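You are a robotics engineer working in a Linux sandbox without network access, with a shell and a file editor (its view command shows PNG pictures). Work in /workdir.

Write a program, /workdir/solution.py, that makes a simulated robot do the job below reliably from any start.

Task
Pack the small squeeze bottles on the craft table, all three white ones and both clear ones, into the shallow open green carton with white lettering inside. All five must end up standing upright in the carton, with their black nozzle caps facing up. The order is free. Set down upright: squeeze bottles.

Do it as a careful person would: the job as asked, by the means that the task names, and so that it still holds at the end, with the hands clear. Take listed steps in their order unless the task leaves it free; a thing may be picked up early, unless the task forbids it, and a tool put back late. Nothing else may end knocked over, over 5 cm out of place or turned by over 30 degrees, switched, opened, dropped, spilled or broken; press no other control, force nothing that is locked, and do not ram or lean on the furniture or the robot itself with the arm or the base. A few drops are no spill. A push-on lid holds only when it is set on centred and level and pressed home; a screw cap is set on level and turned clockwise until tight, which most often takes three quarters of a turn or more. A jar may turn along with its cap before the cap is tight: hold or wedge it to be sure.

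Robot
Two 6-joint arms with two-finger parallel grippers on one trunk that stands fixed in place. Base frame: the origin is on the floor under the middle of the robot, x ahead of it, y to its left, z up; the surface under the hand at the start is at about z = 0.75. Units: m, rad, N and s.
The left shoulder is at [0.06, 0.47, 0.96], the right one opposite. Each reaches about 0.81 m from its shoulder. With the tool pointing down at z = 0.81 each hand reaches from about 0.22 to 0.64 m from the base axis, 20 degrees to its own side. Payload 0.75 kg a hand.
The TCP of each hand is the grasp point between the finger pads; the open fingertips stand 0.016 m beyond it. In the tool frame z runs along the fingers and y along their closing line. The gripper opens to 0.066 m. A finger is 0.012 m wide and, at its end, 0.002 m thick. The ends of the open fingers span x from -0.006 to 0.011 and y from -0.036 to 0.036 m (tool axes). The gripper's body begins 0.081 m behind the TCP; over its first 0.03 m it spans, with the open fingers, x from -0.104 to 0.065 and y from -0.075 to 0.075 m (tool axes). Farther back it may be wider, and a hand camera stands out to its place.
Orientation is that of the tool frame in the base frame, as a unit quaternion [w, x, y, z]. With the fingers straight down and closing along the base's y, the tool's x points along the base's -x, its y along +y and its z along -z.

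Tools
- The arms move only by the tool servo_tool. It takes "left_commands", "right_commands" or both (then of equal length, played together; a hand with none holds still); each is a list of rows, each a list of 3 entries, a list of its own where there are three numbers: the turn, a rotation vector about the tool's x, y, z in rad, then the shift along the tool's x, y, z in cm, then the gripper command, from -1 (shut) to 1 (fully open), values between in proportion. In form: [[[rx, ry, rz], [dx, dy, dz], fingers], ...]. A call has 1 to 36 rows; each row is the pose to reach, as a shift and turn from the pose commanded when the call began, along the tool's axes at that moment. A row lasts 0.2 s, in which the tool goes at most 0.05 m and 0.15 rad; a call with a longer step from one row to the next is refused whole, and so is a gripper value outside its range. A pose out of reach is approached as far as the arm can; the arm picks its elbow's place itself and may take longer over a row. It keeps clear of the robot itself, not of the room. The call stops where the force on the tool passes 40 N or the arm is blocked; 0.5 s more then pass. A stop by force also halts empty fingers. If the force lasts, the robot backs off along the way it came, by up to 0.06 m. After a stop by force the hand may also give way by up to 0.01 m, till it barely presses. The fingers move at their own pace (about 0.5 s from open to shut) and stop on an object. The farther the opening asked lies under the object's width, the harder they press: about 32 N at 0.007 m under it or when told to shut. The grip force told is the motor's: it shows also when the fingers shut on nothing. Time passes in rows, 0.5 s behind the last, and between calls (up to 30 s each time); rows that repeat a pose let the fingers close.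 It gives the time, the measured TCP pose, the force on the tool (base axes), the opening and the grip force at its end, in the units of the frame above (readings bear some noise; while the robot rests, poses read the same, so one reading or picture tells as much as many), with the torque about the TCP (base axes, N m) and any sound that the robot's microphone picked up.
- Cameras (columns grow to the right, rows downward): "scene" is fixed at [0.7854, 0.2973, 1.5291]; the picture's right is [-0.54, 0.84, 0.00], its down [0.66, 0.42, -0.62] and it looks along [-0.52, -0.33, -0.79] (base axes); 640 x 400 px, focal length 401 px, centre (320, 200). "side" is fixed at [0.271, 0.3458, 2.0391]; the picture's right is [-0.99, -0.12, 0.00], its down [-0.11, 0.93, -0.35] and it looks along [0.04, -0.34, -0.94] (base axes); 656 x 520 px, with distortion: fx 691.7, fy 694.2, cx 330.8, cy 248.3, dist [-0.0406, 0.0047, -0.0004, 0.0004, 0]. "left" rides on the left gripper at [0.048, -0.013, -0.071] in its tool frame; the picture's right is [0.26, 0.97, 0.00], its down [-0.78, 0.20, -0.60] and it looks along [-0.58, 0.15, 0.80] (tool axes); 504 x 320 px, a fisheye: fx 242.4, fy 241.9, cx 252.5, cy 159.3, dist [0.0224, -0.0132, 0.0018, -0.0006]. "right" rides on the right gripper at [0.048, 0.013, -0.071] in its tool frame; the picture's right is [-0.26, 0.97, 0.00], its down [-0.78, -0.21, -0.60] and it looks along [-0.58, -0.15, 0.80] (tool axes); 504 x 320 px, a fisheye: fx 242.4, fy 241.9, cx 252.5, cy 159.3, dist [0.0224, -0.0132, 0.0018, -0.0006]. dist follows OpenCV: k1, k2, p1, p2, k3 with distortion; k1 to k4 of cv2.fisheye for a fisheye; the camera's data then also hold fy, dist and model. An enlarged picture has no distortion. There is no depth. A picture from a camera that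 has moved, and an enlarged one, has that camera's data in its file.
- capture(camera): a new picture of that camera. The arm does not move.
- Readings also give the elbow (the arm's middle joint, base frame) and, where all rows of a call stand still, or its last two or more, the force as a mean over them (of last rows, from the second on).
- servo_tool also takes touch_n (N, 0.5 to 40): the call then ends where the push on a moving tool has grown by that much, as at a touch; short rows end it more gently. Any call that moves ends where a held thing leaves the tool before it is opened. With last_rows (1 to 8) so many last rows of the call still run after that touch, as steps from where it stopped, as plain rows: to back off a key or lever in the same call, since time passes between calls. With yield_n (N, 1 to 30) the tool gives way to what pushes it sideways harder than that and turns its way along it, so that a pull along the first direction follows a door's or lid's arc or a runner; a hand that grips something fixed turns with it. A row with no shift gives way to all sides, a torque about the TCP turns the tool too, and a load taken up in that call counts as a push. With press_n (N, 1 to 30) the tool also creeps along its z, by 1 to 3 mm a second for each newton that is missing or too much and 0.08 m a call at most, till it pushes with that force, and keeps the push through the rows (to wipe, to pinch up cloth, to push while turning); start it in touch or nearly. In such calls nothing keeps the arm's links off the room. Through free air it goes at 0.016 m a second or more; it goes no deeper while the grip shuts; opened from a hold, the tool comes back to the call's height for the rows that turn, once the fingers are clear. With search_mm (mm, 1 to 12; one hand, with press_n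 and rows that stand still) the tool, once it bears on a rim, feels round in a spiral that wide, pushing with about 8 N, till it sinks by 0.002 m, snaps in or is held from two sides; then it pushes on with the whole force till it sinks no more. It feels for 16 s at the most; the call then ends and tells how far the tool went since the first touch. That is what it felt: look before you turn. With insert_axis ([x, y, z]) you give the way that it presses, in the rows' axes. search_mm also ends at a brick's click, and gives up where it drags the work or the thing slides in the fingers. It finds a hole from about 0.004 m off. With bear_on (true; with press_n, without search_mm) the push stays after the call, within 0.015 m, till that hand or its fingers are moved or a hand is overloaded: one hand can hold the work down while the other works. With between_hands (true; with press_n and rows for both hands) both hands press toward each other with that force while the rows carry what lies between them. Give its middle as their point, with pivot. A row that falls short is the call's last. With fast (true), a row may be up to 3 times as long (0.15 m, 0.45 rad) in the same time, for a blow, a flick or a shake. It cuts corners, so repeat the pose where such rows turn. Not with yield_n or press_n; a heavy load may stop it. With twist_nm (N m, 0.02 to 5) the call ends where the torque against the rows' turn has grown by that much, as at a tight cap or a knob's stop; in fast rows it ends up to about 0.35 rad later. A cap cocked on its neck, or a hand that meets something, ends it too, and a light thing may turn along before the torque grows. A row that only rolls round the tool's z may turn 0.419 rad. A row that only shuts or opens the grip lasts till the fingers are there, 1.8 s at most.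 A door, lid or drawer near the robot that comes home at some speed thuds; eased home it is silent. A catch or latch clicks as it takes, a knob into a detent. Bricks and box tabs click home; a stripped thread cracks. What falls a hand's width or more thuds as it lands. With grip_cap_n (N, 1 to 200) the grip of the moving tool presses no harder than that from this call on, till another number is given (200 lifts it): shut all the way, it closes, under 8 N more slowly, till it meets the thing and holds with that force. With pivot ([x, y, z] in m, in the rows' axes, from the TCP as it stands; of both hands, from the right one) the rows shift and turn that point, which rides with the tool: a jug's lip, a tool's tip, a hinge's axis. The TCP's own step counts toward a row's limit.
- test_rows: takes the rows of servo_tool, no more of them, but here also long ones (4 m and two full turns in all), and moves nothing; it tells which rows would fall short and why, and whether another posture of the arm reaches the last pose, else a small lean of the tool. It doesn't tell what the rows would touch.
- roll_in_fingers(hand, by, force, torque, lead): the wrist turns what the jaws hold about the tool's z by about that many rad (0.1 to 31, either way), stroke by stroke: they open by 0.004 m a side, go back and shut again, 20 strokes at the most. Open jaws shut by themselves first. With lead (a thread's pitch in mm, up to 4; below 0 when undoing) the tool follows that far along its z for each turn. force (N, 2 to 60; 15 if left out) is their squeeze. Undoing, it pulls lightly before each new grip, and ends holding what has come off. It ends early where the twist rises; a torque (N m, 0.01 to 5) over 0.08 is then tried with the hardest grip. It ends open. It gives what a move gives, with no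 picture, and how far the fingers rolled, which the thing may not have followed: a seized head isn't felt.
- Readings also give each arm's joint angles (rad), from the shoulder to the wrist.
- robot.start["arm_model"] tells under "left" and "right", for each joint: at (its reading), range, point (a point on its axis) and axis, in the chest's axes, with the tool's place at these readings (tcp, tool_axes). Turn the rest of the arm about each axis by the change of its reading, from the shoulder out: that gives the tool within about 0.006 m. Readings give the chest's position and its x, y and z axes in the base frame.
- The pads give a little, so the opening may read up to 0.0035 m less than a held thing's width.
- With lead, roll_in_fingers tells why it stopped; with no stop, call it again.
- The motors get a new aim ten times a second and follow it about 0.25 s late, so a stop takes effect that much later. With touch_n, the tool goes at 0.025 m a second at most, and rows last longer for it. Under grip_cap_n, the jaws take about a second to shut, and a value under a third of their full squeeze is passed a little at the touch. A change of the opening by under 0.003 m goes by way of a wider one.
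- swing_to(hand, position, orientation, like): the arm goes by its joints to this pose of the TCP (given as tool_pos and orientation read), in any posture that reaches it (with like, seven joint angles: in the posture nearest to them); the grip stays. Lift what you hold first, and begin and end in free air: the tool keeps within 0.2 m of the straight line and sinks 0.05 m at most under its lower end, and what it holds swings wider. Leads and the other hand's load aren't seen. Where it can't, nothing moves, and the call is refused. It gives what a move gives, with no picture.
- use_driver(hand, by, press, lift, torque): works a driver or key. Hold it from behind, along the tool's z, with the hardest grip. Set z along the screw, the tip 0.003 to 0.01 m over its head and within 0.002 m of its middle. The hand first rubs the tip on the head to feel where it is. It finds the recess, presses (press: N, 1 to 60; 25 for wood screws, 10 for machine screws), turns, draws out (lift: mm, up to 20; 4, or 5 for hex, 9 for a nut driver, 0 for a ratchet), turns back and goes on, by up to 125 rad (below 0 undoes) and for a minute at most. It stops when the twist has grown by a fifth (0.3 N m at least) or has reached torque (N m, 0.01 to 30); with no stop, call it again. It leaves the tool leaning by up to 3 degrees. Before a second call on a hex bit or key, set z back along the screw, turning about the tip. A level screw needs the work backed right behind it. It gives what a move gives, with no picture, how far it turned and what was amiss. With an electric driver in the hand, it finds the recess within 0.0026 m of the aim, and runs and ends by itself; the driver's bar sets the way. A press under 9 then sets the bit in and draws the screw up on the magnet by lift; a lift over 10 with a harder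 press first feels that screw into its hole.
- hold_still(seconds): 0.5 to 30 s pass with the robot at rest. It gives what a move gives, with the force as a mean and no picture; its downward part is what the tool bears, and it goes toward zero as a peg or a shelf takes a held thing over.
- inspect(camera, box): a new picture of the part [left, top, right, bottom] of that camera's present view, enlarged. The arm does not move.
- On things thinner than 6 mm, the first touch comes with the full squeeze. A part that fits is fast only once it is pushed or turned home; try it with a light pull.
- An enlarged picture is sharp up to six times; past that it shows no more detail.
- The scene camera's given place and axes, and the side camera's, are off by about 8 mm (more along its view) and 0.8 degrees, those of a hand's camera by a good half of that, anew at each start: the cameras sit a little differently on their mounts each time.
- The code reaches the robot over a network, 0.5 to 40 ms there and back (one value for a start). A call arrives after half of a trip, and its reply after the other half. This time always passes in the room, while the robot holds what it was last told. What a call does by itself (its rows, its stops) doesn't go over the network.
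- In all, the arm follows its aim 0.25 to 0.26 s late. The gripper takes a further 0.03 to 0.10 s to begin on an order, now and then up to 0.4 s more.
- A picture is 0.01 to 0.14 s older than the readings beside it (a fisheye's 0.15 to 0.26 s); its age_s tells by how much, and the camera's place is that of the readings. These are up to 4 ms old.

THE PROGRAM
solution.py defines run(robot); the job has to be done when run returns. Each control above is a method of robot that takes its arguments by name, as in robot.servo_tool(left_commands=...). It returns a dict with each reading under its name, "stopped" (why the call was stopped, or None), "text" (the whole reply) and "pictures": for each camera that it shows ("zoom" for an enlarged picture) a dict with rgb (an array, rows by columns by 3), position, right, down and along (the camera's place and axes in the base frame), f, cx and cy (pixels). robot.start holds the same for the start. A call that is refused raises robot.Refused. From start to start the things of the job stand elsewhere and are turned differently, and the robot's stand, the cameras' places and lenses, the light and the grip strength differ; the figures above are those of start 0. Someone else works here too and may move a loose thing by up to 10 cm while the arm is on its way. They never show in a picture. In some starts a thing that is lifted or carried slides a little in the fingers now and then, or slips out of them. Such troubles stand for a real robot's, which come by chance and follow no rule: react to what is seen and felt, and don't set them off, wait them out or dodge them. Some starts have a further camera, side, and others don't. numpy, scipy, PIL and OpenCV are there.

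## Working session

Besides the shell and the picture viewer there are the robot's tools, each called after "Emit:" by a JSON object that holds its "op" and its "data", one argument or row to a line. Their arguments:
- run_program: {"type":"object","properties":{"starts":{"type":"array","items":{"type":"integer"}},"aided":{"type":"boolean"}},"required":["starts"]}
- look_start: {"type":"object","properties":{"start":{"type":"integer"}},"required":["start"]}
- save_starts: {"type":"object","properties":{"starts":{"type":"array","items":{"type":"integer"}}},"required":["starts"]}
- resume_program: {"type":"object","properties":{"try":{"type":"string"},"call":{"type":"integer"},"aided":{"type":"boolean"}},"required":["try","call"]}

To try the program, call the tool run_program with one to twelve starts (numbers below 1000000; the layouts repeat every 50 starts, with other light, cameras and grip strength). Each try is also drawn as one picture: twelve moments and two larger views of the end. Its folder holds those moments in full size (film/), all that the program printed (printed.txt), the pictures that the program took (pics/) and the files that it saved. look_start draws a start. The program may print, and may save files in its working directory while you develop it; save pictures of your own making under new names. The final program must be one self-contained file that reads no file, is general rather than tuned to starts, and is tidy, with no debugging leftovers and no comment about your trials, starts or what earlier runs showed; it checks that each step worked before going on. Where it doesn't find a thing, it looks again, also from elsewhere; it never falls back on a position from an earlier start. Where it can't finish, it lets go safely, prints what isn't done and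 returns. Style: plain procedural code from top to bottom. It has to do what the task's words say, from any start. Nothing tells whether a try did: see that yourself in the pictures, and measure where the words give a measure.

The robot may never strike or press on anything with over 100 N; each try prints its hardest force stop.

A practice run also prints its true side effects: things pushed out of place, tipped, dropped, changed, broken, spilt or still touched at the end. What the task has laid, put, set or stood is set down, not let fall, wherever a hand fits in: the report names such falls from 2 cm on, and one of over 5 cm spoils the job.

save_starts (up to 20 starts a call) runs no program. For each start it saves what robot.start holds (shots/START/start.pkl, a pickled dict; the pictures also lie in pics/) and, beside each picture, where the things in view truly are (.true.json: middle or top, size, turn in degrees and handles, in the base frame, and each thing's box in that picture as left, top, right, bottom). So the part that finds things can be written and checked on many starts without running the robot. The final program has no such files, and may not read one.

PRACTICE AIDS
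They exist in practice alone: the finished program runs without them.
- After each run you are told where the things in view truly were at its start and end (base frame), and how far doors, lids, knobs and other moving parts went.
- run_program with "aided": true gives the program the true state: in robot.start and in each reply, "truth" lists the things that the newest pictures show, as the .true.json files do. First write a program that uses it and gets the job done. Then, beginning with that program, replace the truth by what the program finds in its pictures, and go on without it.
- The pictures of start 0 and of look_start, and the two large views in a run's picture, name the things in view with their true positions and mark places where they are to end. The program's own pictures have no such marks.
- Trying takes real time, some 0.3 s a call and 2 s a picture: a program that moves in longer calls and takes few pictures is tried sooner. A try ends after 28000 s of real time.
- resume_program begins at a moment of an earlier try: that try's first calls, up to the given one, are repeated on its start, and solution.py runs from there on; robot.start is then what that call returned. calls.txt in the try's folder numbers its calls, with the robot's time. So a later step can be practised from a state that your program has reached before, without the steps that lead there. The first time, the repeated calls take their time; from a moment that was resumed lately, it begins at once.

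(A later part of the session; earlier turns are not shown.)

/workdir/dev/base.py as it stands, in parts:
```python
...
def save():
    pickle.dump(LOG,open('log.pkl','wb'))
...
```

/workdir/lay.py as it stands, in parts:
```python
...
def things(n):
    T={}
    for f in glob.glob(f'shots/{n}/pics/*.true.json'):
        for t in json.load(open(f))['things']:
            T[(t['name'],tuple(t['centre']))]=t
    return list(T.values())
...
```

Emit:
{"op": "run_program", "data": {
  "starts": [8,16],
  "aided": true
}}

```text
start 8: the program ran to its end; ended at 62 s after 68 calls; force stops 0; side effects: none; picture: runs/003_start8/film.png
truly, at the start (base frame, m): white squeeze bottle middle [0.42, -0.077, 0.794], turned 178.0 degrees; green paint carton middle [0.575, 0.064, 0.768], turned 99.0 degrees; clear squeeze bottle middle [0.415, 0.22, 0.794], turned -32.0 degrees; white squeeze bottle middle [0.279, -0.089, 0.794], turned 90.0 degrees; white squeeze bottle middle [0.313, 0.176, 0.794], turned 17.0 degrees; clear squeeze bottle middle [0.337, -0.159, 0.794], turned 3.0 degrees; nozzle cap middle [0.415, 0.22, 0.85], turned -32.0 degrees; nozzle cap middle [0.313, 0.176, 0.85], turned 17.0 degrees; nozzle cap middle [0.337, -0.159, 0.85], turned 3.0 degrees; nozzle cap middle [0.279, -0.089, 0.85], turned 90.0 degrees; nozzle cap middle [0.42, -0.077, 0.85], turned 178.0 degrees; work card middle [0.58, 0.32, 0.75], turned -90.0 degrees; rubber stamp middle [0.69, 0.3, 0.786], turned -90.0 degrees; hair dryer cord middle [0.654, 0.44, 0.769]; hair dryer plug middle [0.575, 0.55, 0.802], turned 0.0 degrees; blue ink pad middle [0.732, 0.195, 0.756], turned -90.0 degrees
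truly, at the end (base frame, m): white squeeze bottle middle [0.42, -0.077, 0.794], turned 178.0 degrees; green paint carton middle [0.575, 0.064, 0.768], turned 99.0 degrees; clear squeeze bottle middle [0.415, 0.22, 0.794], turned -32.0 degrees; white squeeze bottle middle [0.279, -0.089, 0.794], turned 90.0 degrees; white squeeze bottle middle [0.313, 0.176, 0.794], turned 17.0 degrees; clear squeeze bottle middle [0.337, -0.159, 0.794], turned 3.0 degrees; nozzle cap middle [0.415, 0.22, 0.85], turned -32.0 degrees; hair dryer plug middle [0.575, 0.55, 0.802], turned 0.0 degrees; stoneware jar middle [0.555, -0.57, 0.802], turned 180.0 degrees; nozzle cap middle [0.313, 0.176, 0.85], turned 17.0 degrees; dial middle [0.55, -0.42, 0.798], turned to 0.0 degrees (shut 0.0, open 355.0); kitchen timer middle [0.55, -0.42, 0.767], turned -90.0 degrees
truly, parts that move: dial turns from 0 (shut) to 355 (open) degrees: 0 at the start, 0 to 0 on the way, 0 at the end
m [0.1 0.2 2. ] deg [ 0.1392 -0.0997 -0.1795] F [-17.2, 15.8, -5.2] w 0.0001 25.7 None []
left t 32.8 cmd [0.3 0.5 1.1] err mm [ 3.  -1.1 -4.7] deg [-1.0313  0.3438 -0.3438] F [5.2, -0.6, -4.2] w 0.0658 0.0 None []
right t 36.5 cmd [ 0.42  -0.077  0.97 ] err mm [-1.1 -3.4  1.3] deg [ 0.4195  0.1846 -0.4802] F [-17.4, -18.1, -6.9] w 0.0662 0.0 None []
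right t 37.6 cmd [ 0.42  -0.077  0.9  ] err mm [0.9 0.6 7.9] deg [ 0.814  -0.1426 -0.2244] F [3.8, 4.1, 5.9] w 0.0662 0.2 None []
right t 38.8 cmd [ 0.42  -0.077  0.97 ] err mm [ -1.3  -0.9 -10.3] deg [-0.4153  0.9436 -0.1194] F [-8.6, -9.9, -7.2] w 0.0662 0.1 None []
right t 40.1 cmd [ 0.42  -0.077  0.97 ] err mm [  0.8   0.5 -10.5] deg [-1.1864  1.0458 -0.1034] F [14.7, 13.9, 1.0] w 0.0662 0.0 None []
right t 41.2 cmd [ 0.42  -0.077  0.9  ] err mm [1.6 2.1 9.8] deg [ 0.6322 -0.463  -0.1027] F [2.3, 2.5, 5.1] w 0.0662 0.1 None []
right t 42.3 cmd [ 0.42  -0.077  0.97 ] err mm [ -0.4  -0.5 -17.7] deg [-1.3314  1.3756 -0.1175] F [-1.6, 0.4, -8.6] w 0.0662 0.0 None []
right t 43.8 cmd [ 0.279 -0.089  0.97 ] err mm [  1.8  -1.5 -11.7] deg [-1.1952  0.2352 -0.1081] F [-0.8, -1.1, -8.3] w 0.0662 0.2 None []
right t 44.9 cmd [ 0.279 -0.089  0.9  ] err mm [2.  2.  7.1] deg [ 0.6154 -0.8348 -0.0089] F [3.2, 3.5, 4.9] w 0.0662 0.1 None []
right t 46.1 cmd [ 0.279 -0.089  0.97 ] err mm [  0.5  -1.3 -15.4] deg [-1.5657  0.4179 -0.1081] F [-1.2, -1.2, -9.3] w 0.0662 0.1 None []
right t 47.4 cmd [ 0.279 -0.089  0.97 ] err mm [ 0.8  1.4 -6. ] deg [-1.2758  0.6623 -0.1256] F [8.0, 12.8, 0.2] w 0.0662 0.0 None []
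right t 48.5 cmd [ 0.279 -0.089  0.9  ] err mm [ 1.3  2.7 10.1] deg [ 0.6624 -0.5277 -0.2105] F [2.8, 1.5, 5.9] w 0.0662 0.0 None []
right t 49.6 cmd [ 0.279 -0.089  0.97 ] err mm [ -1.4  -3.1 -11. ] deg [-1.2641  0.6407 -0.0697] F [-0.5, -1.3, -9.2] w 0.0662 0.0 None []
right t 52.0 cmd [0.535 0.064 0.97 ] err mm [-48.1 -28.3   1. ] deg [0.0544 0.0246 2.9504] F [-7.5, -7.9, 0.1] w 0.0662 0.1 None []
right t 53.9 cmd [0.535 0.064 0.97 ] err mm [-48.  -28.3   1.2] deg [0.1049 0.1016 2.553 ] F [-2.8, -3.0, 1.8] w 0.0433 0.0 None []
right t 55.5 cmd [0.535 0.064 0.97 ] err mm [-47.7 -28.9  -2.4] deg [-0.2552  0.3127  2.6398] F [0.0, -0.3, 2.2] w 0.023 0.1 None []
right t 57.0 cmd [0.535 0.064 0.97 ] err mm [-47.7 -28.9  -2.6] deg [-0.2318  0.3229  2.5379] F [-0.3, -0.7, 1.1] w 0.0 25.5 None []
right t 61.9 cmd [ 0.3 -0.5  1.1] err mm [-22.4 -38.4  -7.9] deg [1.7184 0.6874 2.6349] F [-0.7, 0.8, -9.1] w 0.066 0.0 None []

start 16: the program ran to its end; ended at 58 s after 63 calls; force stops 0; side effects: none; picture: runs/003_start16/film.png
truly, at the start (base frame, m): white squeeze bottle middle [0.509, -0.105, 0.794], turned -82.0 degrees; green paint carton middle [0.453, 0.056, 0.768], turned 146.0 degrees; clear squeeze bottle middle [0.369, 0.303, 0.794], turned -30.0 degrees; white squeeze bottle middle [0.243, -0.163, 0.794], turned -55.0 degrees; white squeeze bottle middle [0.253, 0.258, 0.794], turned -166.0 degrees; clear squeeze bottle middle [0.388, -0.141, 0.794], turned -75.0 degrees; nozzle cap middle [0.388, -0.141, 0.85], turned -75.0 degrees; nozzle cap middle [0.243, -0.163, 0.85], turned -55.0 degrees; nozzle cap middle [0.369, 0.303, 0.85], turned -30.0 degrees; nozzle cap middle [0.509, -0.105, 0.85], turned -82.0 degrees; nozzle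 cap middle [0.253, 0.258, 0.85], turned -166.0 degrees; work card middle [0.48, 0.32, 0.75], turned -90.0 degrees; rubber stamp middle [0.59, 0.3, 0.786], turned -90.0 degrees; spare palette middle [0.505, -0.265, 0.756], turned 180.0 degrees; blue ink pad middle [0.632, 0.195, 0.756], turned -90.0 degrees; hair dryer cord middle [0.554, 0.44, 0.769]
truly, at the end (base frame, m): white squeeze bottle middle [0.509, -0.105, 0.794], turned -82.0 degrees; green paint carton middle [0.453, 0.056, 0.768], turned 146.0 degrees; clear squeeze bottle middle [0.369, 0.303, 0.794], turned -30.0 degrees; white squeeze bottle middle [0.243, -0.163, 0.794], turned -55.0 degrees; white squeeze bottle middle [0.253, 0.258, 0.794], turned -166.0 degrees; clear squeeze bottle middle [0.388, -0.141, 0.794], turned -75.0 degrees; nozzle cap middle [0.369, 0.303, 0.85], turned -30.0 degrees; dial middle [0.45, -0.42, 0.798], turned to 0.0 degrees (shut 0.0, open 355.0); stoneware jar middle [0.455, -0.57, 0.802], turned 180.0 degrees; hair dryer plug middle [0.475, 0.55, 0.802], turned 0.0 degrees; nozzle cap middle [0.253, 0.258, 0.85], turned -166.0 degrees; mug lid middle [0.583, -0.576, 0.88], turned 180.0 degrees; bottle cap middle [0.623, -0.414, 0.945], turned 170.0 degrees; kitchen timer middle [0.45, -0.42, 0.767], turned -90.0 degrees; white travel mug middle [0.583, -0.576, 0.813], turned 180.0 degrees; bottle cap middle [0.673, -0.623, 0.959], turned 168.0 degrees
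truly, parts that move: dial turns from 0 (shut) to 355 (open) degrees: 0 at the start, 0 to 0 on the way, 0 at the end
cmd [0.413 0.056 0.97 ] err mm [-1.1  2.4  2.8] deg [ 0.0105 -0.51    0.1334] F [-11.4, 15.1, -5.8] w 0.066 0.0 None []
left t 25.6 cmd [0.413 0.056 0.97 ] err mm [-0.4  1.6  3.6] deg [ 0.0781 -0.4173  0.0206] F [-11.1, 13.4, -4.1] w 0.0429 0.2 None []
left t 27.1 cmd [0.413 0.056 0.97 ] err mm [-0.4  1.3  3.8] deg [ 0.034  -0.5199  0.0307] F [-8.9, 10.5, -2.4] w 0.0228 0.1 None []
left t 28.6 cmd [0.413 0.056 0.97 ] err mm [-0.3  1.   3.9] deg [ 0.034  -0.5199  0.0307] F [-7.5, 11.1, -2.6] w 0.0 22.2 None []
left t 32.4 cmd [0.3 0.5 1.1] err mm [ 1.4 -0.7 -4. ] deg [-1.0313  0.5729 -0.2292] F [-3.0, -0.9, -9.8] w 0.066 0.0 None []
right t 36.2 cmd [ 0.509 -0.105  0.97 ] err mm [-1.2 -2.5  3.6] deg [ 0.2127  0.2384 -0.1018] F [-12.0, -10.8, -1.6] w 0.0658 0.1 None []
right t 37.3 cmd [ 0.509 -0.105  0.9  ] err mm [2.2 1.3 9. ] deg [ 0.7009 -0.4728 -0.0405] F [2.9, 2.4, 5.1] w 0.0658 0.1 None []
right t 38.4 cmd [ 0.509 -0.105  0.97 ] err mm [ -1.4  -0.9 -19.9] deg [-0.9907  1.5513 -0.1362] F [-0.4, -1.1, -8.5] w 0.0658 0.3 None []
right t 40.9 cmd [ 0.243 -0.163  0.97 ] err mm [ 3.3  1.9 -3.1] deg [-0.299  -0.1699  0.0326] F [8.8, 13.9, 0.0] w 0.0658 0.0 None []
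right t 42.0 cmd [ 0.243 -0.163  0.9  ] err mm [1.6 0.8 8.8] deg [ 0.7086 -0.7834  0.1322] F [1.8, 1.8, 5.9] w 0.0658 0.0 None []
right t 43.2 cmd [ 0.243 -0.163  0.97 ] err mm [ -0.3  -1.9 -10.5] deg [-1.0935  0.3012  0.1322] F [-0.3, 0.0, -8.3] w 0.0658 0.0 None []
right t 44.5 cmd [ 0.243 -0.163  0.97 ] err mm [ 1.   0.4 -2.1] deg [-0.8098  0.2228 -0.0829] F [8.2, 10.5, 1.4] w 0.0658 0.1 None []
right t 45.6 cmd [ 0.243 -0.163  0.9  ] err mm [2.1 2.8 8.4] deg [ 0.7351 -0.6874  0.1515] F [1.3, 1.5, 6.4] w 0.0658 0.1 None []
right t 46.7 cmd [ 0.243 -0.163  0.97 ] err mm [-0.4 -1.6 -7.6] deg [-0.9842  0.2521  0.0047] F [0.7, 0.4, -9.3] w 0.0658 0.1 None []
right t 49.3 cmd [0.413 0.056 0.97 ] err mm [-3.   1.4  4.8] deg [-0.0148 -0.3958  0.3992] F [-16.1, -23.1, -7.5] w 0.0658 0.0 None []
right t 50.9 cmd [0.413 0.056 0.97 ] err mm [-2.2  1.1  4.8] deg [ 0.0578 -0.177   0.1335] F [-14.5, -22.4, -6.5] w 0.0433 0.1 None []
right t 52.4 cmd [0.413 0.056 0.97 ] err mm [-2.   1.8  4.4] deg [ 0.0078 -0.0772  0.145 ] F [-6.7, -7.3, 0.0] w 0.023 0.1 None []
right t 53.9 cmd [0.413 0.056 0.97 ] err mm [-0.8  2.1  3.4] deg [ 0.1194 -0.2999  0.1722] F [2.2, 3.7, 3.6] w 0.0 22.5 None []
right t 58.4 cmd [ 0.3 -0.5  1.1] err mm [ 1.7  0.7 -8.2] deg [1.1459 0.8021 0.    ] F [0.2, 0.9, -8.6] w 0.066 0.1 None []
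```

```bash
cd /workdir; ls runs runs/*8/pics | grep -v json
```

```text
runs:
002_start0
003_start16
003_start8

runs/003_start8/pics:
000_left.png
000_right.png
000_scene.png
000_side.png
001_zoom.png
005_scene.png
006_zoom.png
007_zoom.png
008_zoom.png
009_zoom.png
010_zoom.png
011_zoom.png
013_left.png
015_left.png
019_left.png
021_left.png
025_left.png
027_left.png
030_left.png
032_left.png
036_left.png
038_left.png
041_left.png
043_left.png
047_right.png
049_right.png
053_right.png
055_right.png
059_right.png
061_right.png
064_right.png
066_right.png
070_right.png
072_right.png
075_right.png
077_right.png
```

```bash
cd /workdir; cat > dev/mont.py <<'E'
import sys,numpy as np
from PIL import Image, ImageDraw
def mont(files,out,cols,w=None,h=None):
    ims=[Image.open(f).convert('RGB') if isinstance(f,str) else Image.fromarray(f) for f in files]
    w=w or ims[0].width; h=h or int(ims[0].height*w/ims[0].width)
    rows=(len(ims)+cols-1)//cols
    M=Image.new('RGB',(cols*w,rows*h))
    for i,im in enumerate(ims):
        s=min(w/im.width,h/im.height)
        im=im.resize((int(im.width*s),int(im.height*s)),Image.LANCZOS)
        if isinstance(files[i],str): ImageDraw.Draw(im).text((3,3),files[i].split('/')[-1],fill=(0,255,255))
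        M.paste(im,(i%cols*w,i//cols*h))
    M.save(out)
if __name__=='__main__':
    mont(sys.argv[4:],sys.argv[1],int(sys.argv[2]),int(sys.argv[3]))
E
P=runs/003_start8/pics; Q=runs/003_start16/pics; python3 dev/mont.py m.png 3 640 $P/001_zoom.png $P/006_zoom.png $P/007_zoom.png $P/011_zoom.png $Q/001_zoom.png $Q/006_zoom.png $Q/007_zoom.png $Q/010_zoom.png $Q/011_zoom.png; python3 dev/mont.py m2.png 4 504 $P/0{13,15,19,21,25,27,30,32,36,38,41,43}_left.png
```

```text
(no output)
```

View /workdir/m.png

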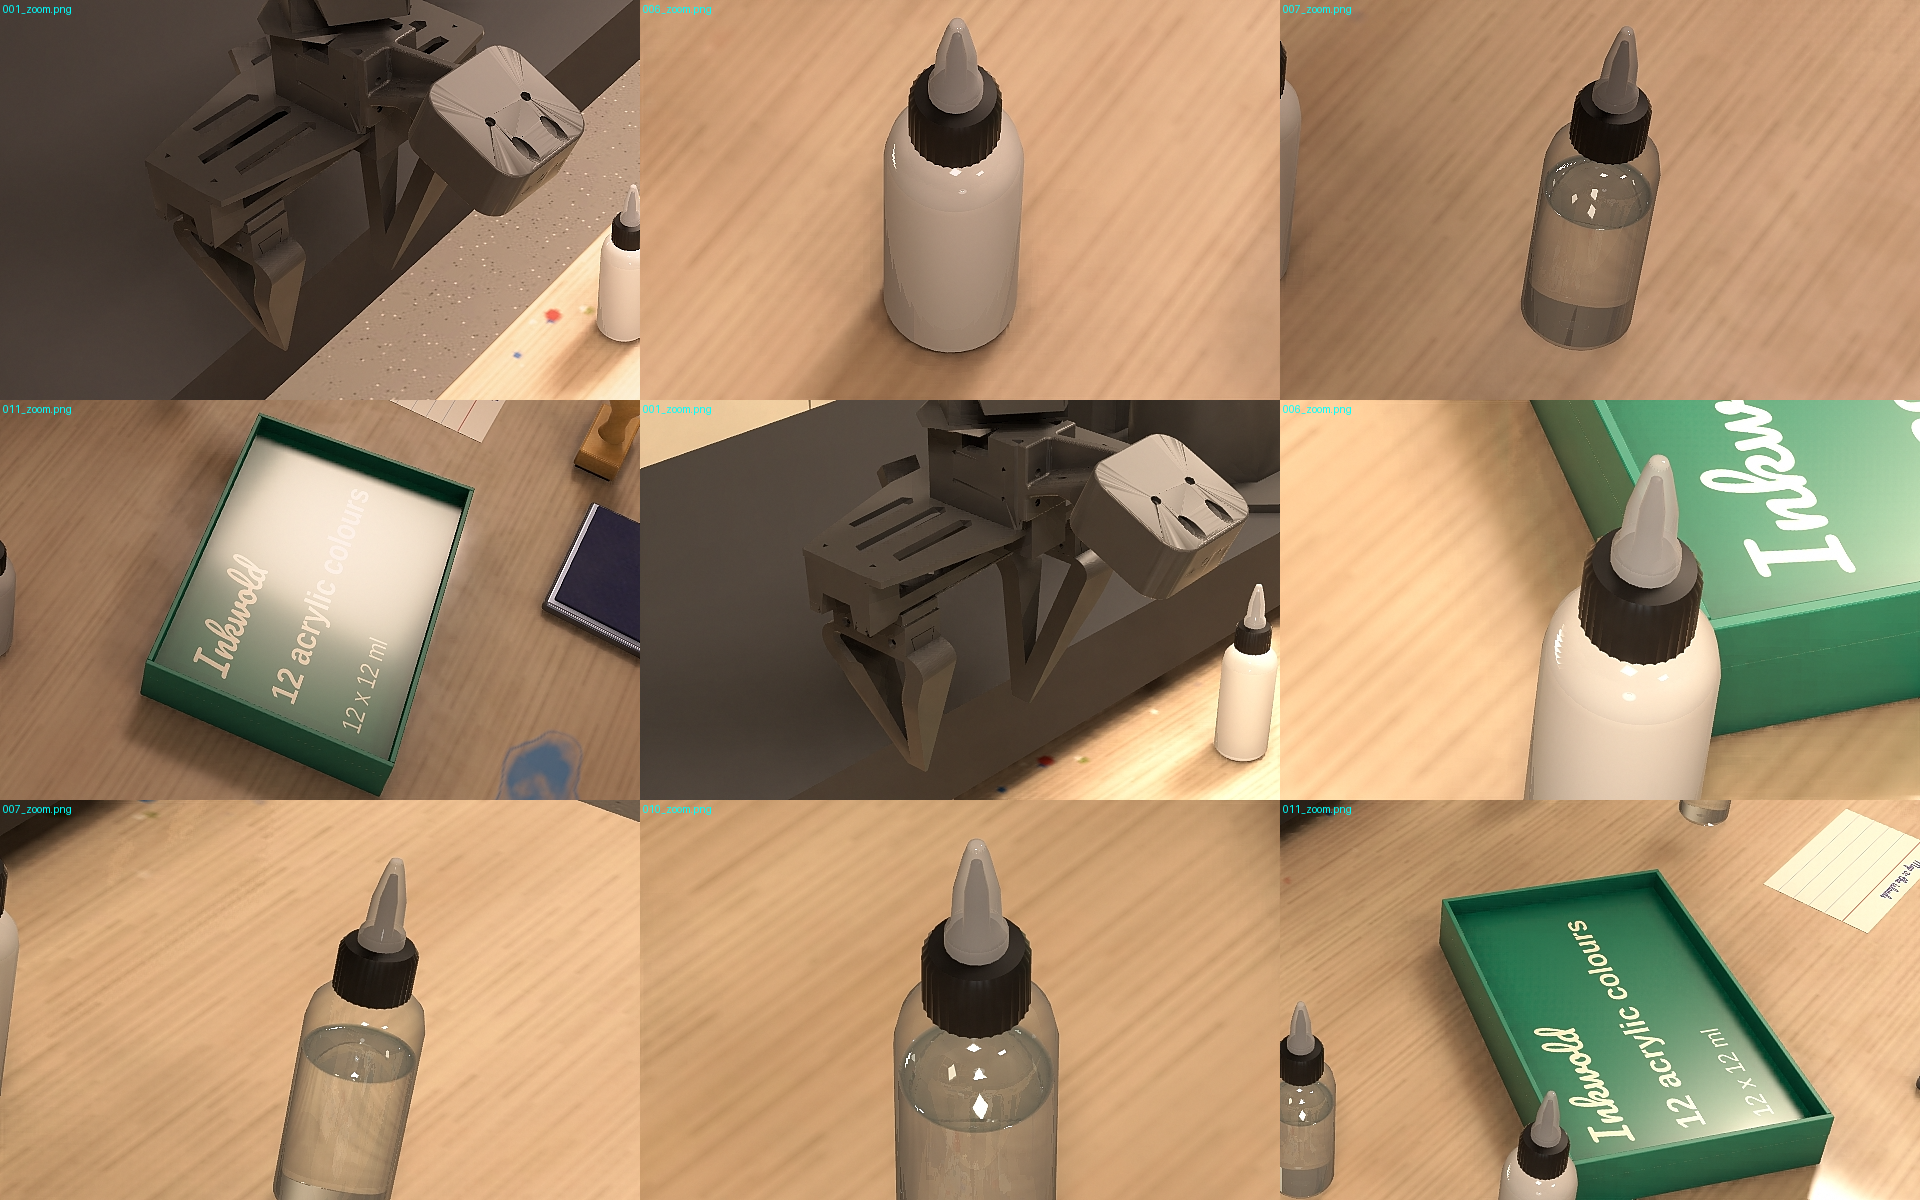

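View /workdir/m2.png

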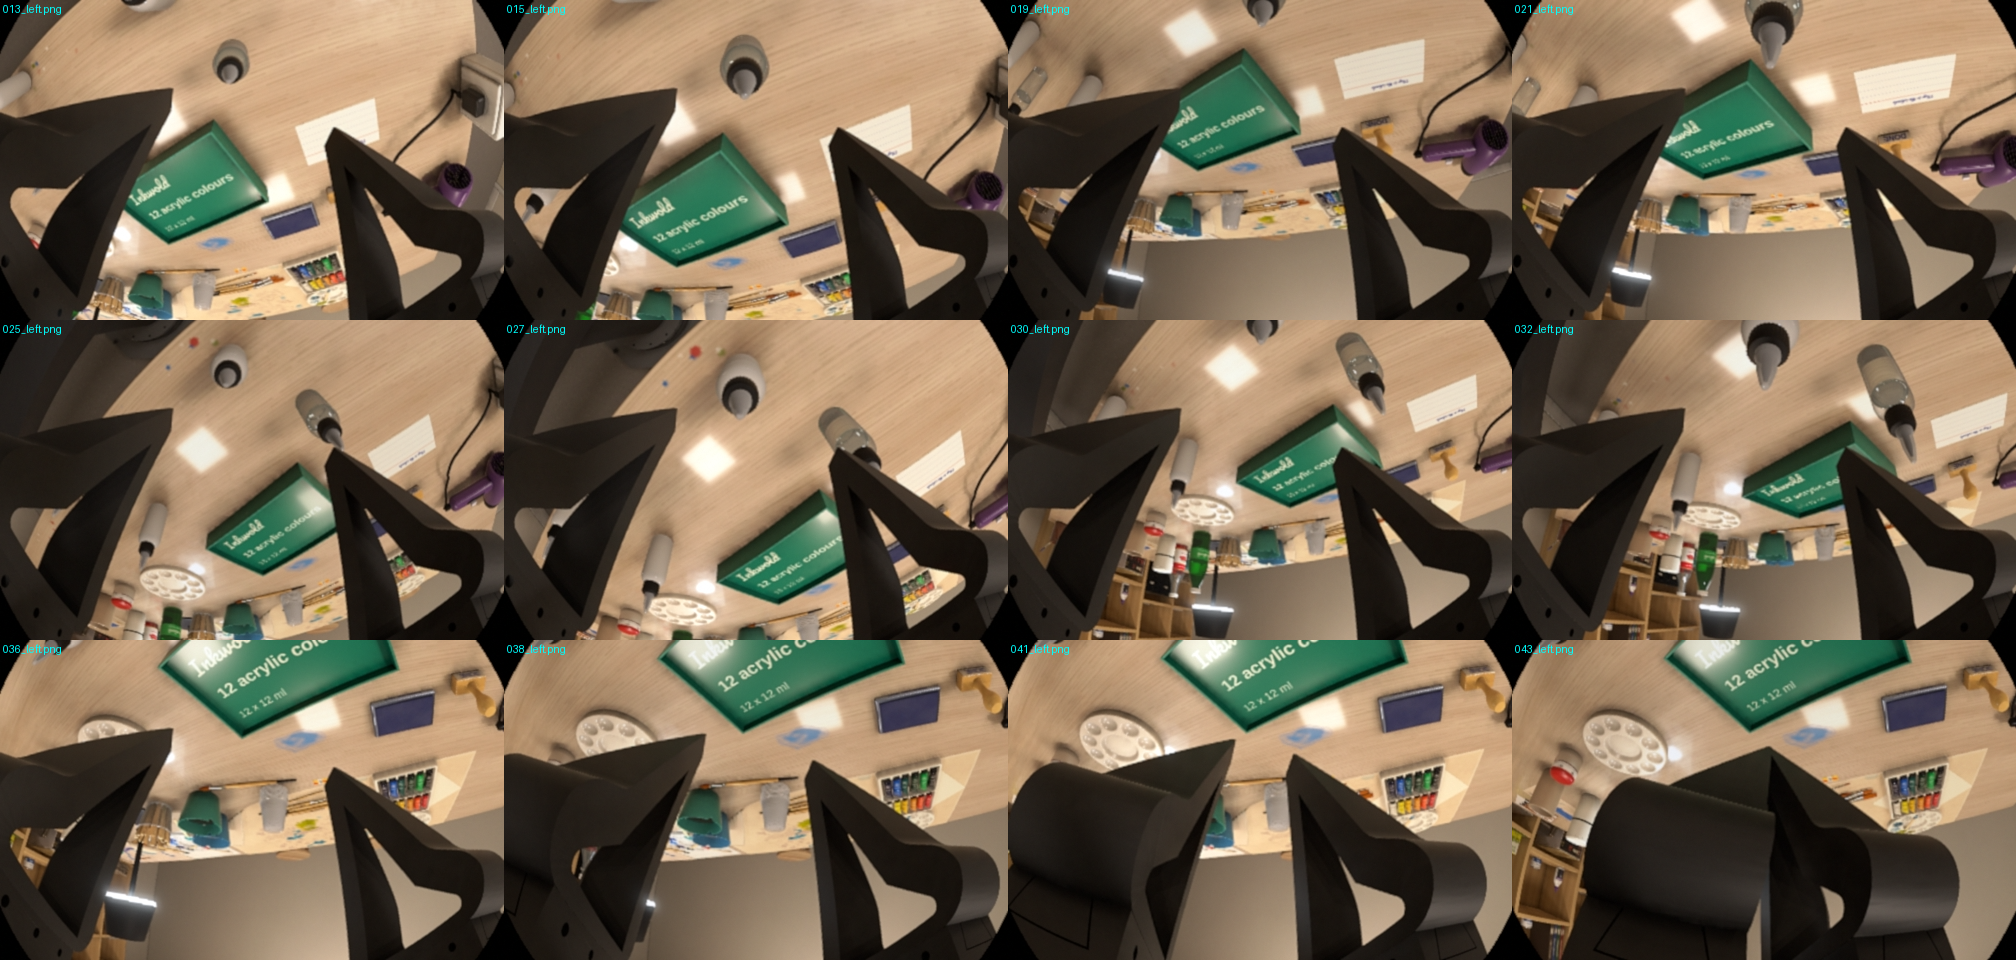

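```bash
cd /workdir; cat > dev/geo.py <<'E'
import numpy as np, cv2, pickle, json
np.set_printoptions(precision=4, suppress=True, linewidth=160)
def project(cam, pts):
    d = np.asarray(pts, float) - cam["position"]
    x, y, z = d @ cam["right"], d @ cam["down"], d @ cam["along"]
    k = cam.get("dist")
    if cam.get("model") == "fisheye":
        r = np.hypot(x, y) + 1e-9
        t = np.arctan2(r, z)
        s = t * (1 + k[0]*t**2 + k[1]*t**4 + k[2]*t**6 + k[3]*t**8) / r
        x, y = x*s, y*s
    else:
        z = np.maximum(z, 1e-3)
        x, y = x/z, y/z
        if k is not None:
            q = x*x+y*y
            s = 1+k[0]*q+k[1]*q*q+k[4]*q**3
            x, y = x*s+2*k[2]*x*y+k[3]*(q+2*x*x), y*s+k[2]*(q+2*y*y)+2*k[3]*x*y
    return np.stack([cam["cx"]+cam["f"]*x, cam["cy"]+cam.get("fy", cam["f"])*y], -1)
def ray(cam,uv):
    uv=np.asarray(uv,float)
    x=(uv[...,0]-cam['cx'])/cam['f'];y=(uv[...,1]-cam['cy'])/cam.get('fy',cam['f'])
    k=cam.get('dist');r=np.hypot(x,y)+1e-9
    if cam.get('model')=='fisheye':
        t=r.copy()
        for _ in range(6): t=r/(1+k[0]*t**2+k[1]*t**4+k[2]*t**6+k[3]*t**8)
        v=np.stack([x/r*np.sin(t),y/r*np.sin(t),np.cos(t)],-1)
    else:
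        s=1
        if k is not None:
            for _ in range(5): q=(r/s)**2; s=1+k[0]*q+k[1]*q*q
        v=np.stack([x/s,y/s,np.ones_like(x)],-1)
    v=v@np.array([cam['right'],cam['down'],cam['along']])
    return v/np.linalg.norm(v,axis=-1,keepdims=True)
def onplane(cam,uv,z):
    v=ray(cam,uv); return cam['position']+v*((z-cam['position'][2])/v[...,2])[...,None]
E
cat > t1.py <<'E'
import sys; sys.path.insert(0,'dev')
from geo import *; from mont import mont
prof=[(0.002,0.018),(0.066,0.018),(0.072,0.0165),(0.078,0.0118),(0.093,0.0118),(0.094,0.007),(0.112,0.0048),(0.121,0.002)]
out=[]
for run,idx,tip in [('003_start8',0,(317,18)),('003_start16',4,(336,39)),('003_start16',1,(396,58))]:
    L=pickle.load(open(f'runs/{run}/log.pkl','rb'))
    Z=[r['pictures']['zoom'] for r in L if 'zoom' in r.get('pictures',{})][1:]
    c=Z[idx]; B=[t['centre'] for t in L[0]['truth'] if 'squeeze' in t['name']][idx]
    p=np.array([B[0],B[1],0.75])
    off=np.array(tip)-project(c,p+[0,0,0.1235])
    im=cv2.resize(c['rgb'],None,fx=2,fy=2,interpolation=cv2.INTER_CUBIC)
    a=np.linspace(0,2*np.pi,50)
    for z,r in prof:
        uv=project(c,p+np.c_[r*np.cos(a),r*np.sin(a),z+0*a])+off
        for q in uv: cv2.circle(im,(int(q[0]*2),int(q[1]*2)),1,(0,255,0),-1)
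    x=int(tip[0]*2); out.append(im[:,x-260:x+240]); print(off,c['f'])
mont(out,'m.png',3)
E
python3 t1.py
```

```text
[ -9.4948 -41.6408] 3226.4
[14.3805 39.0276] 3226.4
[45.5516 23.8104] 3226.4
```

View /workdir/m.png

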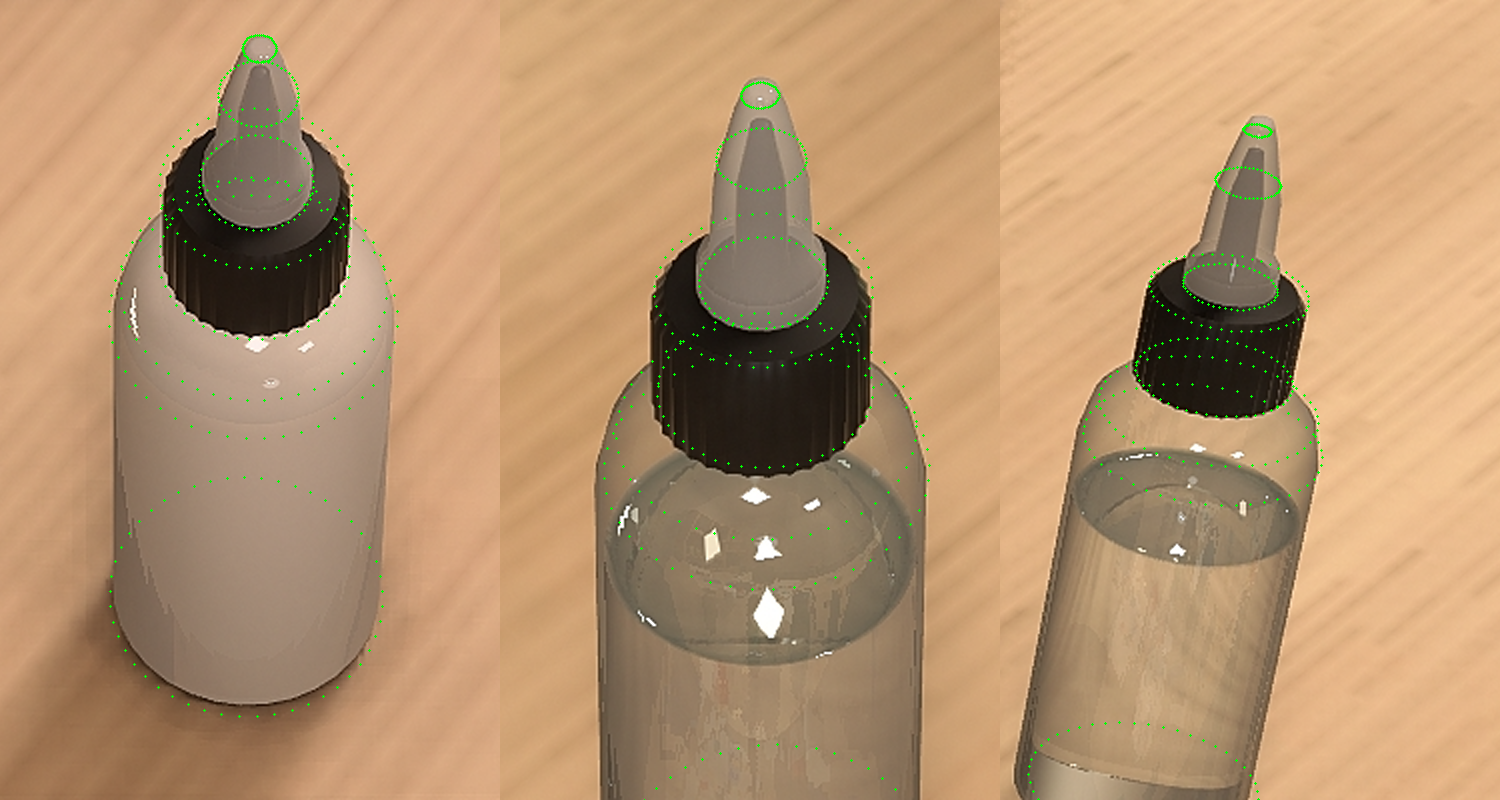

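```bash
cd /workdir; cat > dev/vis.py <<'E'
from geo import *
from scipy import ndimage
TABLE=0.75
UP=np.array([0,0,1.0])
def unit(v): return v/(np.linalg.norm(v,axis=-1,keepdims=True)+1e-12)
def sample(img,uv):
    sh=uv.shape[:-1]
    m=uv.reshape(-1,sh[-1],2).astype(np.float32)-0.5
    out=[cv2.remap(img,m[i:i+30000],None,cv2.INTER_LINEAR,borderMode=cv2.BORDER_CONSTANT,borderValue=(np.nan,)*4) for i in range(0,len(m),30000)]
    return np.concatenate(out).reshape(sh+img.shape[2:])
def prep(cam):
    rgb=cv2.GaussianBlur(cam['rgb'].astype(np.float32),(0,0),0.6)
    cam['light']=np.log(rgb.mean(2)+15)
    cam['green']=(rgb[...,1]-rgb[...,0])/(rgb[...,1]+rgb[...,0]+20)
    cam['warm']=np.log(rgb[...,0]+15)-np.log(rgb[...,2]+15)
    return cam
def arc(z,r,dz,dr,degs):
    f=np.radians(degs)
    return [[[(r+k*dr)*np.cos(a),(r+k*dr)*np.sin(a),z+k*dz] for k in (-1,1)] for a in f]
def bottle_edges(d):
    low=arc(0.078,0.0118,-d,d,np.arange(-75,76,25))
    side=arc(0.082,0.0118,0,d,[-90,90])+arc(0.089,0.0118,0,d,[-90,90])
    back=arc(0.0925,0.0112,d,d,[-135,-112,112,135])
    noz=arc(0.094,0.0072,d,-d,[-80,-40,0,40,80])
    cone=sum([arc(z,r,0,d,[-90,90]) for z,r in[(0.106,0.0054),(0.112,0.0047),(0.118,0.003)]],[])
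    body=sum([arc(z,0.0178,0,d,[-90,90]) for z in(0.008,0.022,0.036,0.05,0.064)],[])+arc(0.001,0.017,-d,d,[-50,-17,17,50])
    parts=[low,side+back,noz,cone,body]
    return np.array(sum(parts,[])),np.repeat(np.arange(5),[len(p) for p in parts])
def place(cam,foot,axis,local):
    axis=np.broadcast_to(axis,foot.shape)
    s=unit(np.cross(axis,cam['position']-foot-0.085*axis)+1e-9)
    F=np.stack([np.cross(s,axis),s,axis],1)
    return project(cam,foot[:,None]+local.reshape(-1,3)@F)
def features(cam,foot,axis,d):
    E,part=bottle_edges(d)
    uv=place(cam,foot,axis,E)
    L=sample(cam['light'],uv).reshape(len(foot),-1,2);W=sample(cam['warm'],uv).reshape(len(foot),-1,2)
    dl=L[...,1]-L[...,0];dw=W[...,1]-W[...,0]
    e=np.where(part<3,np.tanh(dl/0.6),np.tanh(np.hypot(dl,2*dw)/0.25))
    e=np.nan_to_num(e)
    return np.stack([e[:,part==k].mean(1) for k in range(5)],1)
def score(F):
    return F@[0.2,0.2,0.2,0.1,0.1]+0.2*np.minimum(F[:,0],F[:,2])
def detect(cam,z=TABLE,step=0.003):
    X,Y=np.meshgrid(np.arange(0.12,0.8,step),np.arange(-0.55,0.6,step),indexing='ij')
    P=np.stack([X,Y,0*X+z],-1).reshape(-1,3)
    L=sample(cam['light'],place(cam,P,UP,np.array([[0.0105,0,0.087],[0.003,0,0.1],[0.017,0,0.068]])))
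    ok=(L[:,1]-L[:,0]>0.1)&(L[:,2]-L[:,0]>0.2)
    S=np.zeros(len(P));F=np.zeros((len(P),5))
    F[ok]=features(cam,P[ok],UP,0.002);S=score(F)
    pk=(S==ndimage.maximum_filter(S.reshape(X.shape),9).ravel())&(S>0.25)
    o=np.argsort(-S[pk])
    return P[pk][o],S[pk][o],F[pk][o]
E
cat > t2.py <<'E'
import sys,time; sys.path.insert(0,'dev')
from vis import *; from lay import things
for name in ('scene','side'):
  for n in range(20):
    s=pickle.load(open(f'shots/{n}/start.pkl','rb'))
    B=np.array([t['centre'] for t in things(n) if 'squeeze' in t['name']])
    t=time.time();P,S,F=detect(prep(s['pictures'][name]));t=time.time()-t
    D=np.linalg.norm(P[:,None,:2]-B[None,:,:2],axis=2)
    got=[(S[D[:,j]<0.035].max() if (D[:,j]<0.035).any() else 0) for j in range(5)]
    j=D.argmin(1);good=D.min(1)<0.035
    print(name,n,np.round(sorted(got),2),'false',np.round(S[~good][:2],2),np.round(P[~good][:1,:2],2).ravel(),'off',np.round(1000*np.median((P-B[j])[good&(S>0.4)],0)[:2]),round(t,2))
E
python3 t2.py
```

```text
scene 0 [0.86 0.87 0.88 0.89 0.91] false [0.41 0.39] [ 0.74 -0.43] off [ -6. -10.] 0.1
scene 1 [0.83 0.83 0.84 0.87 0.91] false [0.46 0.41] [0.68 0.08] off [-21.   9.] 0.05
scene 2 [0.76 0.77 0.78 0.83 0.85] false [0.47 0.38] [ 0.66 -0.5 ] off [-1. 12.] 0.05
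scene 3 [0.83 0.87 0.9  0.93 0.94] false [0.56 0.54] [ 0.3  -0.48] off [-7.  4.] 0.06
scene 4 [0.84 0.88 0.89 0.9  0.91] false [0.41 0.36] [0.59 0.43] off [ -4. -12.] 0.05
scene 5 [0.69 0.7  0.74 0.76 0.89] false [0.43 0.41] [0.44 0.08] off [-3. -1.] 0.05
scene 6 [0.77 0.82 0.9  0.93 0.93] false [0.53 0.49] [0.3  0.38] off [-13.   7.] 0.05
scene 7 [0.81 0.86 0.88 0.9  0.95] false [0.52 0.43] [ 0.69 -0.5 ] off [17.  4.] 0.05
scene 8 [0.86 0.9  0.91 0.92 0.95] false [0.49 0.49] [0.61 0.14] off [-9. 11.] 0.05
scene 9 [0.7  0.84 0.87 0.9  0.91] false [0.42 0.41] [0.41 0.1 ] off [7. 7.] 0.05
scene 10 [0.76 0.82 0.83 0.87 0.93] false [0.54 0.46] [0.35 0.53] off [ 2. -8.] 0.04
scene 11 [0.76 0.82 0.88 0.89 0.92] false [0.44 0.42] [0.78 0.4 ] off [4. 3.] 0.05
scene 12 [0.7  0.7  0.72 0.77 0.81] false [0.66 0.56] [0.26 0.31] off [  6. -12.] 0.06
scene 13 [0.76 0.8  0.82 0.91 0.91] false [0.48 0.44] [0.58 0.08] off [20. -4.] 0.05
scene 14 [0.74 0.74 0.81 0.89 0.93] false [0.45 0.42] [0.46 0.18] off [-5. -2.] 0.04
scene 15 [0.   0.71 0.8  0.81 0.9 ] false [0.78 0.41] [0.31 0.35] off [26. -4.] 0.05
scene 16 [0.8  0.81 0.81 0.9  0.94] false [0.46 0.43] [0.59 0.01] off [13. -7.] 0.05
scene 17 [0.9  0.91 0.92 0.94 0.95] false [0.44 0.43] [0.57 0.45] off [-13. -14.] 0.04
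scene 18 [0.86 0.87 0.92 0.93 0.97] false [0.48 0.45] [0.53 0.18] off [18.  5.] 0.05
scene 19 [0.86 0.88 0.89 0.9  0.91] false [0.51 0.5 ] [ 0.26 -0.33] off [ -2. -21.] 0.05
side 0 [0.79 0.8  0.81 0.82 0.85] false [0.46 0.4 ] [ 0.76 -0.41] off [-9. -2.] 0.06
side 1 [0.39 0.75 0.78 0.79 0.84] false [0.53 0.5 ] [ 0.48 -0.19] off [-5.  3.] 0.06
side 2 [0.54 0.57 0.73 0.76 0.82] false [0.54 0.51] [ 0.69 -0.36] off [-2. -2.] 0.07
side 3 [0.82 0.83 0.83 0.86 0.91] false [0.58 0.54] [0.78 0.14] off [10. -8.] 0.06
side 4 [0.81 0.83 0.86 0.87 0.87] false [0.51 0.49] [0.24 0.42] off [-2.  2.] 0.06
side 5 [0.77 0.78 0.83 0.84 0.88] false [0.5  0.49] [0.3  0.04] off [-10.   2.] 0.05
side 6 [0.75 0.8  0.85 0.86 0.89] false [0.47 0.47] [ 0.71 -0.37] off [3. 7.] 0.06
side 7 [0.78 0.8  0.81 0.87 0.87] false [0.52 0.49] [0.77 0.22] off [  6. -11.] 0.06
side 8 [0.81 0.83 0.85 0.86 0.88] false [0.55 0.49] [0.36 0.57] off [2. 6.] 0.06
side 9 [0.74 0.8  0.84 0.87 0.89] false [0.5 0.5] [0.47 0.33] off [10.  1.] 0.06
side 10 [0.74 0.8  0.82 0.87 0.87] false [0.47 0.45] [0.51 0.55] off [-1. -2.] 0.06
side 11 [0.84 0.84 0.86 0.87 0.87] false [0.38 0.37] [ 0.19 -0.01] off [4. 4.] 0.05
side 12 [0.72 0.81 0.83 0.88 0.89] false [0.55 0.41] [0.74 0.37] off [0. 0.] 0.06
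side 13 [0.69 0.76 0.78 0.83 0.84] false [0.57 0.57] [0.31 0.56] off [ 7. -4.] 0.06
side 14 [0.78 0.79 0.79 0.81 0.84] false [0.53 0.48] [0.77 0.29] off [ 0. -5.] 0.06
side 15 [0.28 0.78 0.8  0.86 0.93] false [0.49 0.46] [ 0.44 -0.17] off [ 9. 14.] 0.05
side 16 [0.38 0.58 0.73 0.84 0.89] false [0.45 0.42] [ 0.74 -0.35] off [-1.  2.] 0.06
side 17 [0.85 0.88 0.89 0.9  0.93] false [0.57 0.45] [0.73 0.46] off [-1. -1.] 0.05
side 18 [0.61 0.74 0.84 0.84 0.84] false [0.54 0.54] [0.76 0.2 ] off [-2.  8.] 0.06
side 19 [0.7  0.81 0.86 0.88 0.89] false [0.57 0.49] [0.41 0.01] off [-2.  6.] 0.05
```

```bash
cd /workdir; cat >> dev/vis.py <<'E'
import itertools
def climb(f,x,steps,rounds=5):
    x=np.array(x,float);steps=np.array(steps,float)
    G=np.array(list(itertools.product(*[(0,-1,1) if s else (0,) for s in steps])))
    for _ in range(rounds):
        for _ in range(8):
            S=f(x+G*steps);i=S.argmax();x=x+G[i]*steps
            if i==0:break
        steps=steps/2
    return x,S[i]
def fit_bottle(cam,foot,axis,free=True):
    for px,scale in((3,1),(1.5,0.35)):
        c=foot+0.086*axis
        dist=np.linalg.norm(cam['position']-c);v=(cam['position']-c)/dist
        s=unit(np.cross(axis,v));u=np.cross(v,s);t=np.cross(s,axis)
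        d=np.clip(px*dist/cam['f'],0.0004,0.002)
        def pose(X):
            return c+X[:,:3]@np.array([s,u,v]),unit(axis+X[:,3:]@np.array([s,t]))
        def f(X):
            C,A=pose(X);return score(features(cam,C-0.086*A,A,d))
        x,S=climb(f,np.zeros(5),scale*np.array([0.002,0.002,0.04*dist,0.05*free,0.05*free]),4)
        C,A=pose(x[None]);foot,axis=C[0]-0.086*A[0],A[0]
    return foot,axis,S
def draw(im,cam,foot,axis,k=1,col=(0,255,0)):
    E,_=bottle_edges(0.0)
    for q in place(cam,foot[None],axis,E[:,0])[0]: cv2.circle(im,(int(q[0]*k),int(q[1]*k)),1,col,-1)
E
cat > t3.py <<'E'
import sys,time; sys.path.insert(0,'dev')
from vis import *; from mont import mont
from scipy.spatial.transform import Rotation as Rot
from scipy.optimize import least_squares
out=[]
for run in ('003_start8','003_start16'):
    L=pickle.load(open(f'runs/{run}/log.pkl','rb'))
    B=np.array([t['centre'] for t in L[0]['truth'] if 'squeeze' in t['name']]);B[:,2]=0.75
    for i,r in enumerate(L):
        if 'left_tool_pos' in r: last=r
        for h in ('left','right'):
            if h in r.get('pictures',{}):
                cam=prep(r['pictures'][h]);tcp=np.array(last[h+'_tool_pos'])
                P,S,F=detect(cam,step=0.002)
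                im=cam['rgb'].copy();res=[]
                for p,s in list(zip(P,S))[:6]:
                    if s<0.4: continue
                    f,a,s2=fit_bottle(cam,p,UP)
                    if s2<0.6: continue
                    draw(im,cam,f,a)
                    j=np.linalg.norm(B-f,axis=1).argmin()
                    if np.linalg.norm((B[j]-tcp)[:2])<0.03 or i==0: print(run,i,h,'tcp',tcp,'s %.2f %.2f'%(s,s2),'collar err',np.round(1000*(f+0.086*a-B[j]-0.086*UP),1),'axis deg',np.round(np.degrees(a[:2]),1))
                out.append(im)
mont(out[2:14],'m.png',4)
E
python3 t3.py
```

```text
003_start8 0 left tcp [0.4075 0.2275 0.9962] s 0.86 0.87 collar err [ -1.7 -12.8   0.3] axis deg [0.3 3.7]
003_start8 0 right tcp [ 0.3341 -0.1172  1.0372] s 0.91 0.91 collar err [-10.2   2.7  -6.3] axis deg [ 3.1 -2.7]
003_start8 0 right tcp [ 0.3341 -0.1172  1.0372] s 0.84 0.86 collar err [-28.7  18.2   3.3] axis deg [ 1.  -2.9]
003_start8 0 right tcp [ 0.3341 -0.1172  1.0372] s 0.82 0.89 collar err [-17.1   7.8   2.9] axis deg [ 1.5 -3. ]
003_start8 12 left tcp [0.4124 0.2233 0.9722] s 0.89 0.88 collar err [  0.4 -19.2  -7.7] axis deg [0.7 2.5]
003_start8 14 left tcp [0.4151 0.2204 0.9086] s 0.82 0.85 collar err [ -2.5  -6.6 -11.1] axis deg [0.8 2.7]
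003_start8 19 left tcp [0.4172 0.2193 0.9092] s 0.47 0.64 collar err [141.5  -2.2  10. ] axis deg [25.1  5.2]
003_start8 22 left tcp [0.3122 0.1791 0.9715] s 0.93 0.91 collar err [-14.8 -11.3  -3.8] axis deg [1.3 0.8]
003_start8 24 left tcp [0.3148 0.1763 0.9068] s 0.91 0.89 collar err [ -4.6  -6.9 -11.5] axis deg [1.3 2. ]
003_start8 29 left tcp [0.3156 0.1756 0.9073] s 0.46 0.64 collar err [104.7 -84.9   5.1] axis deg [33.5 13.5]
003_start8 41 right tcp [ 0.4189 -0.0804  0.9713] s 0.87 0.89 collar err [-4.8  9.1 -4.4] axis deg [ 3.3 -1.7]
003_start8 41 right tcp [ 0.4189 -0.0804  0.9713] s 0.52 0.62 collar err [184.5 102.5 -31.3] axis deg [23.2  2.9]
003_start8 41 right tcp [ 0.4189 -0.0804  0.9713] s 0.48 0.61 collar err [163.7 106.5 -12.6] axis deg [21.5  0.4]
003_start8 43 right tcp [ 0.4209 -0.0764  0.9079] s 0.88 0.89 collar err [ -2.2   0.1 -11.4] axis deg [ 4.8 -1.4]
003_start8 46 right tcp [ 0.4208 -0.0765  0.9595] s 0.51 0.61 collar err [190.7 105.7 -20.7] axis deg [16.5 -9.8]
003_start8 46 right tcp [ 0.4208 -0.0765  0.9595] s 0.50 0.63 collar err [194.9  78.7 -21.9] axis deg [15.8 -5.6]
003_start8 46 right tcp [ 0.4208 -0.0765  0.9595] s 0.48 0.61 collar err [207.7  57.3 -28.2] axis deg [13.3  5.3]
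003_start8 51 right tcp [ 0.2808 -0.0905  0.9583] s 0.90 0.91 collar err [-19.8  -3.3   1.7] axis deg [4.4 1. ]
003_start8 53 right tcp [ 0.281  -0.087   0.9071] s 0.90 0.88 collar err [ -4.1  -0.1 -10.2] axis deg [ 3.5 -1. ]
003_start16 0 left tcp [0.4072 0.2305 1.0101] s 0.84 0.87 collar err [10.1 12.1 -1.3] axis deg [-2.7 -2.1]
003_start16 0 left tcp [0.4072 0.2305 1.0101] s 0.76 0.90 collar err [ -6.6 -15.6 -31.6] axis deg [-1.5 -4.4]
003_start16 0 right tcp [ 0.3422 -0.0909  0.9754] s 0.78 0.75 collar err [  0.2 -11.4   1.7] axis deg [-6.3  6.2]
003_start16 0 right tcp [ 0.3422 -0.0909  0.9754] s 0.74 0.85 collar err [ 20.2 -20.5 -23. ] axis deg [3.8 2.5]
003_start16 12 left tcp [0.3631 0.3046 0.9717] s 0.87 0.90 collar err [  5.2   0.4 -11.7] axis deg [-0.5 -3.4]
003_start16 14 left tcp [0.369  0.3006 0.9075] s 0.87 0.87 collar err [  3.    4.4 -13.1] axis deg [ 0.1 -2.9]
003_start16 19 left tcp [0.3717 0.3022 0.9086] s 0.48 0.66 collar err [ 91.6 -43.3  16. ] axis deg [24.9 -4.6]
003_start16 19 left tcp [0.3717 0.3022 0.9086] s 0.43 0.67 collar err [ 88.4 -56.3  16.4] axis deg [24.6 -4.5]
003_start16 22 left tcp [0.2536 0.2619 0.9722] s 0.91 0.91 collar err [-1.9  7.8 -7.3] axis deg [-1.3 -4.7]
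003_start16 24 left tcp [0.2545 0.2575 0.9068] s 0.87 0.87 collar err [  5.2   4.8 -14.5] axis deg [-1.6 -3.3]
003_start16 46 right tcp [ 0.2463 -0.1611  0.9669] s 0.87 0.83 collar err [ -3.1 -13.1  -5.5] axis deg [0.8 5. ]
003_start16 48 right tcp [ 0.2446 -0.1622  0.9088] s 0.86 0.83 collar err [  6.5  -7.  -16.3] axis deg [0.9 3.4]
003_start16 48 right tcp [ 0.2446 -0.1622  0.9088] s 0.50 0.64 collar err [82.4 35.1 40.4] axis deg [17.  27.7]
003_start16 53 right tcp [ 0.2451 -0.1602  0.9084] s 0.53 0.60 collar err [78.9 49.4  5.6] axis deg [14.3 26. ]
003_start16 53 right tcp [ 0.2451 -0.1602  0.9084] s 0.49 0.60 collar err [89.9 31.6 12.7] axis deg [13.1 21.2]
```

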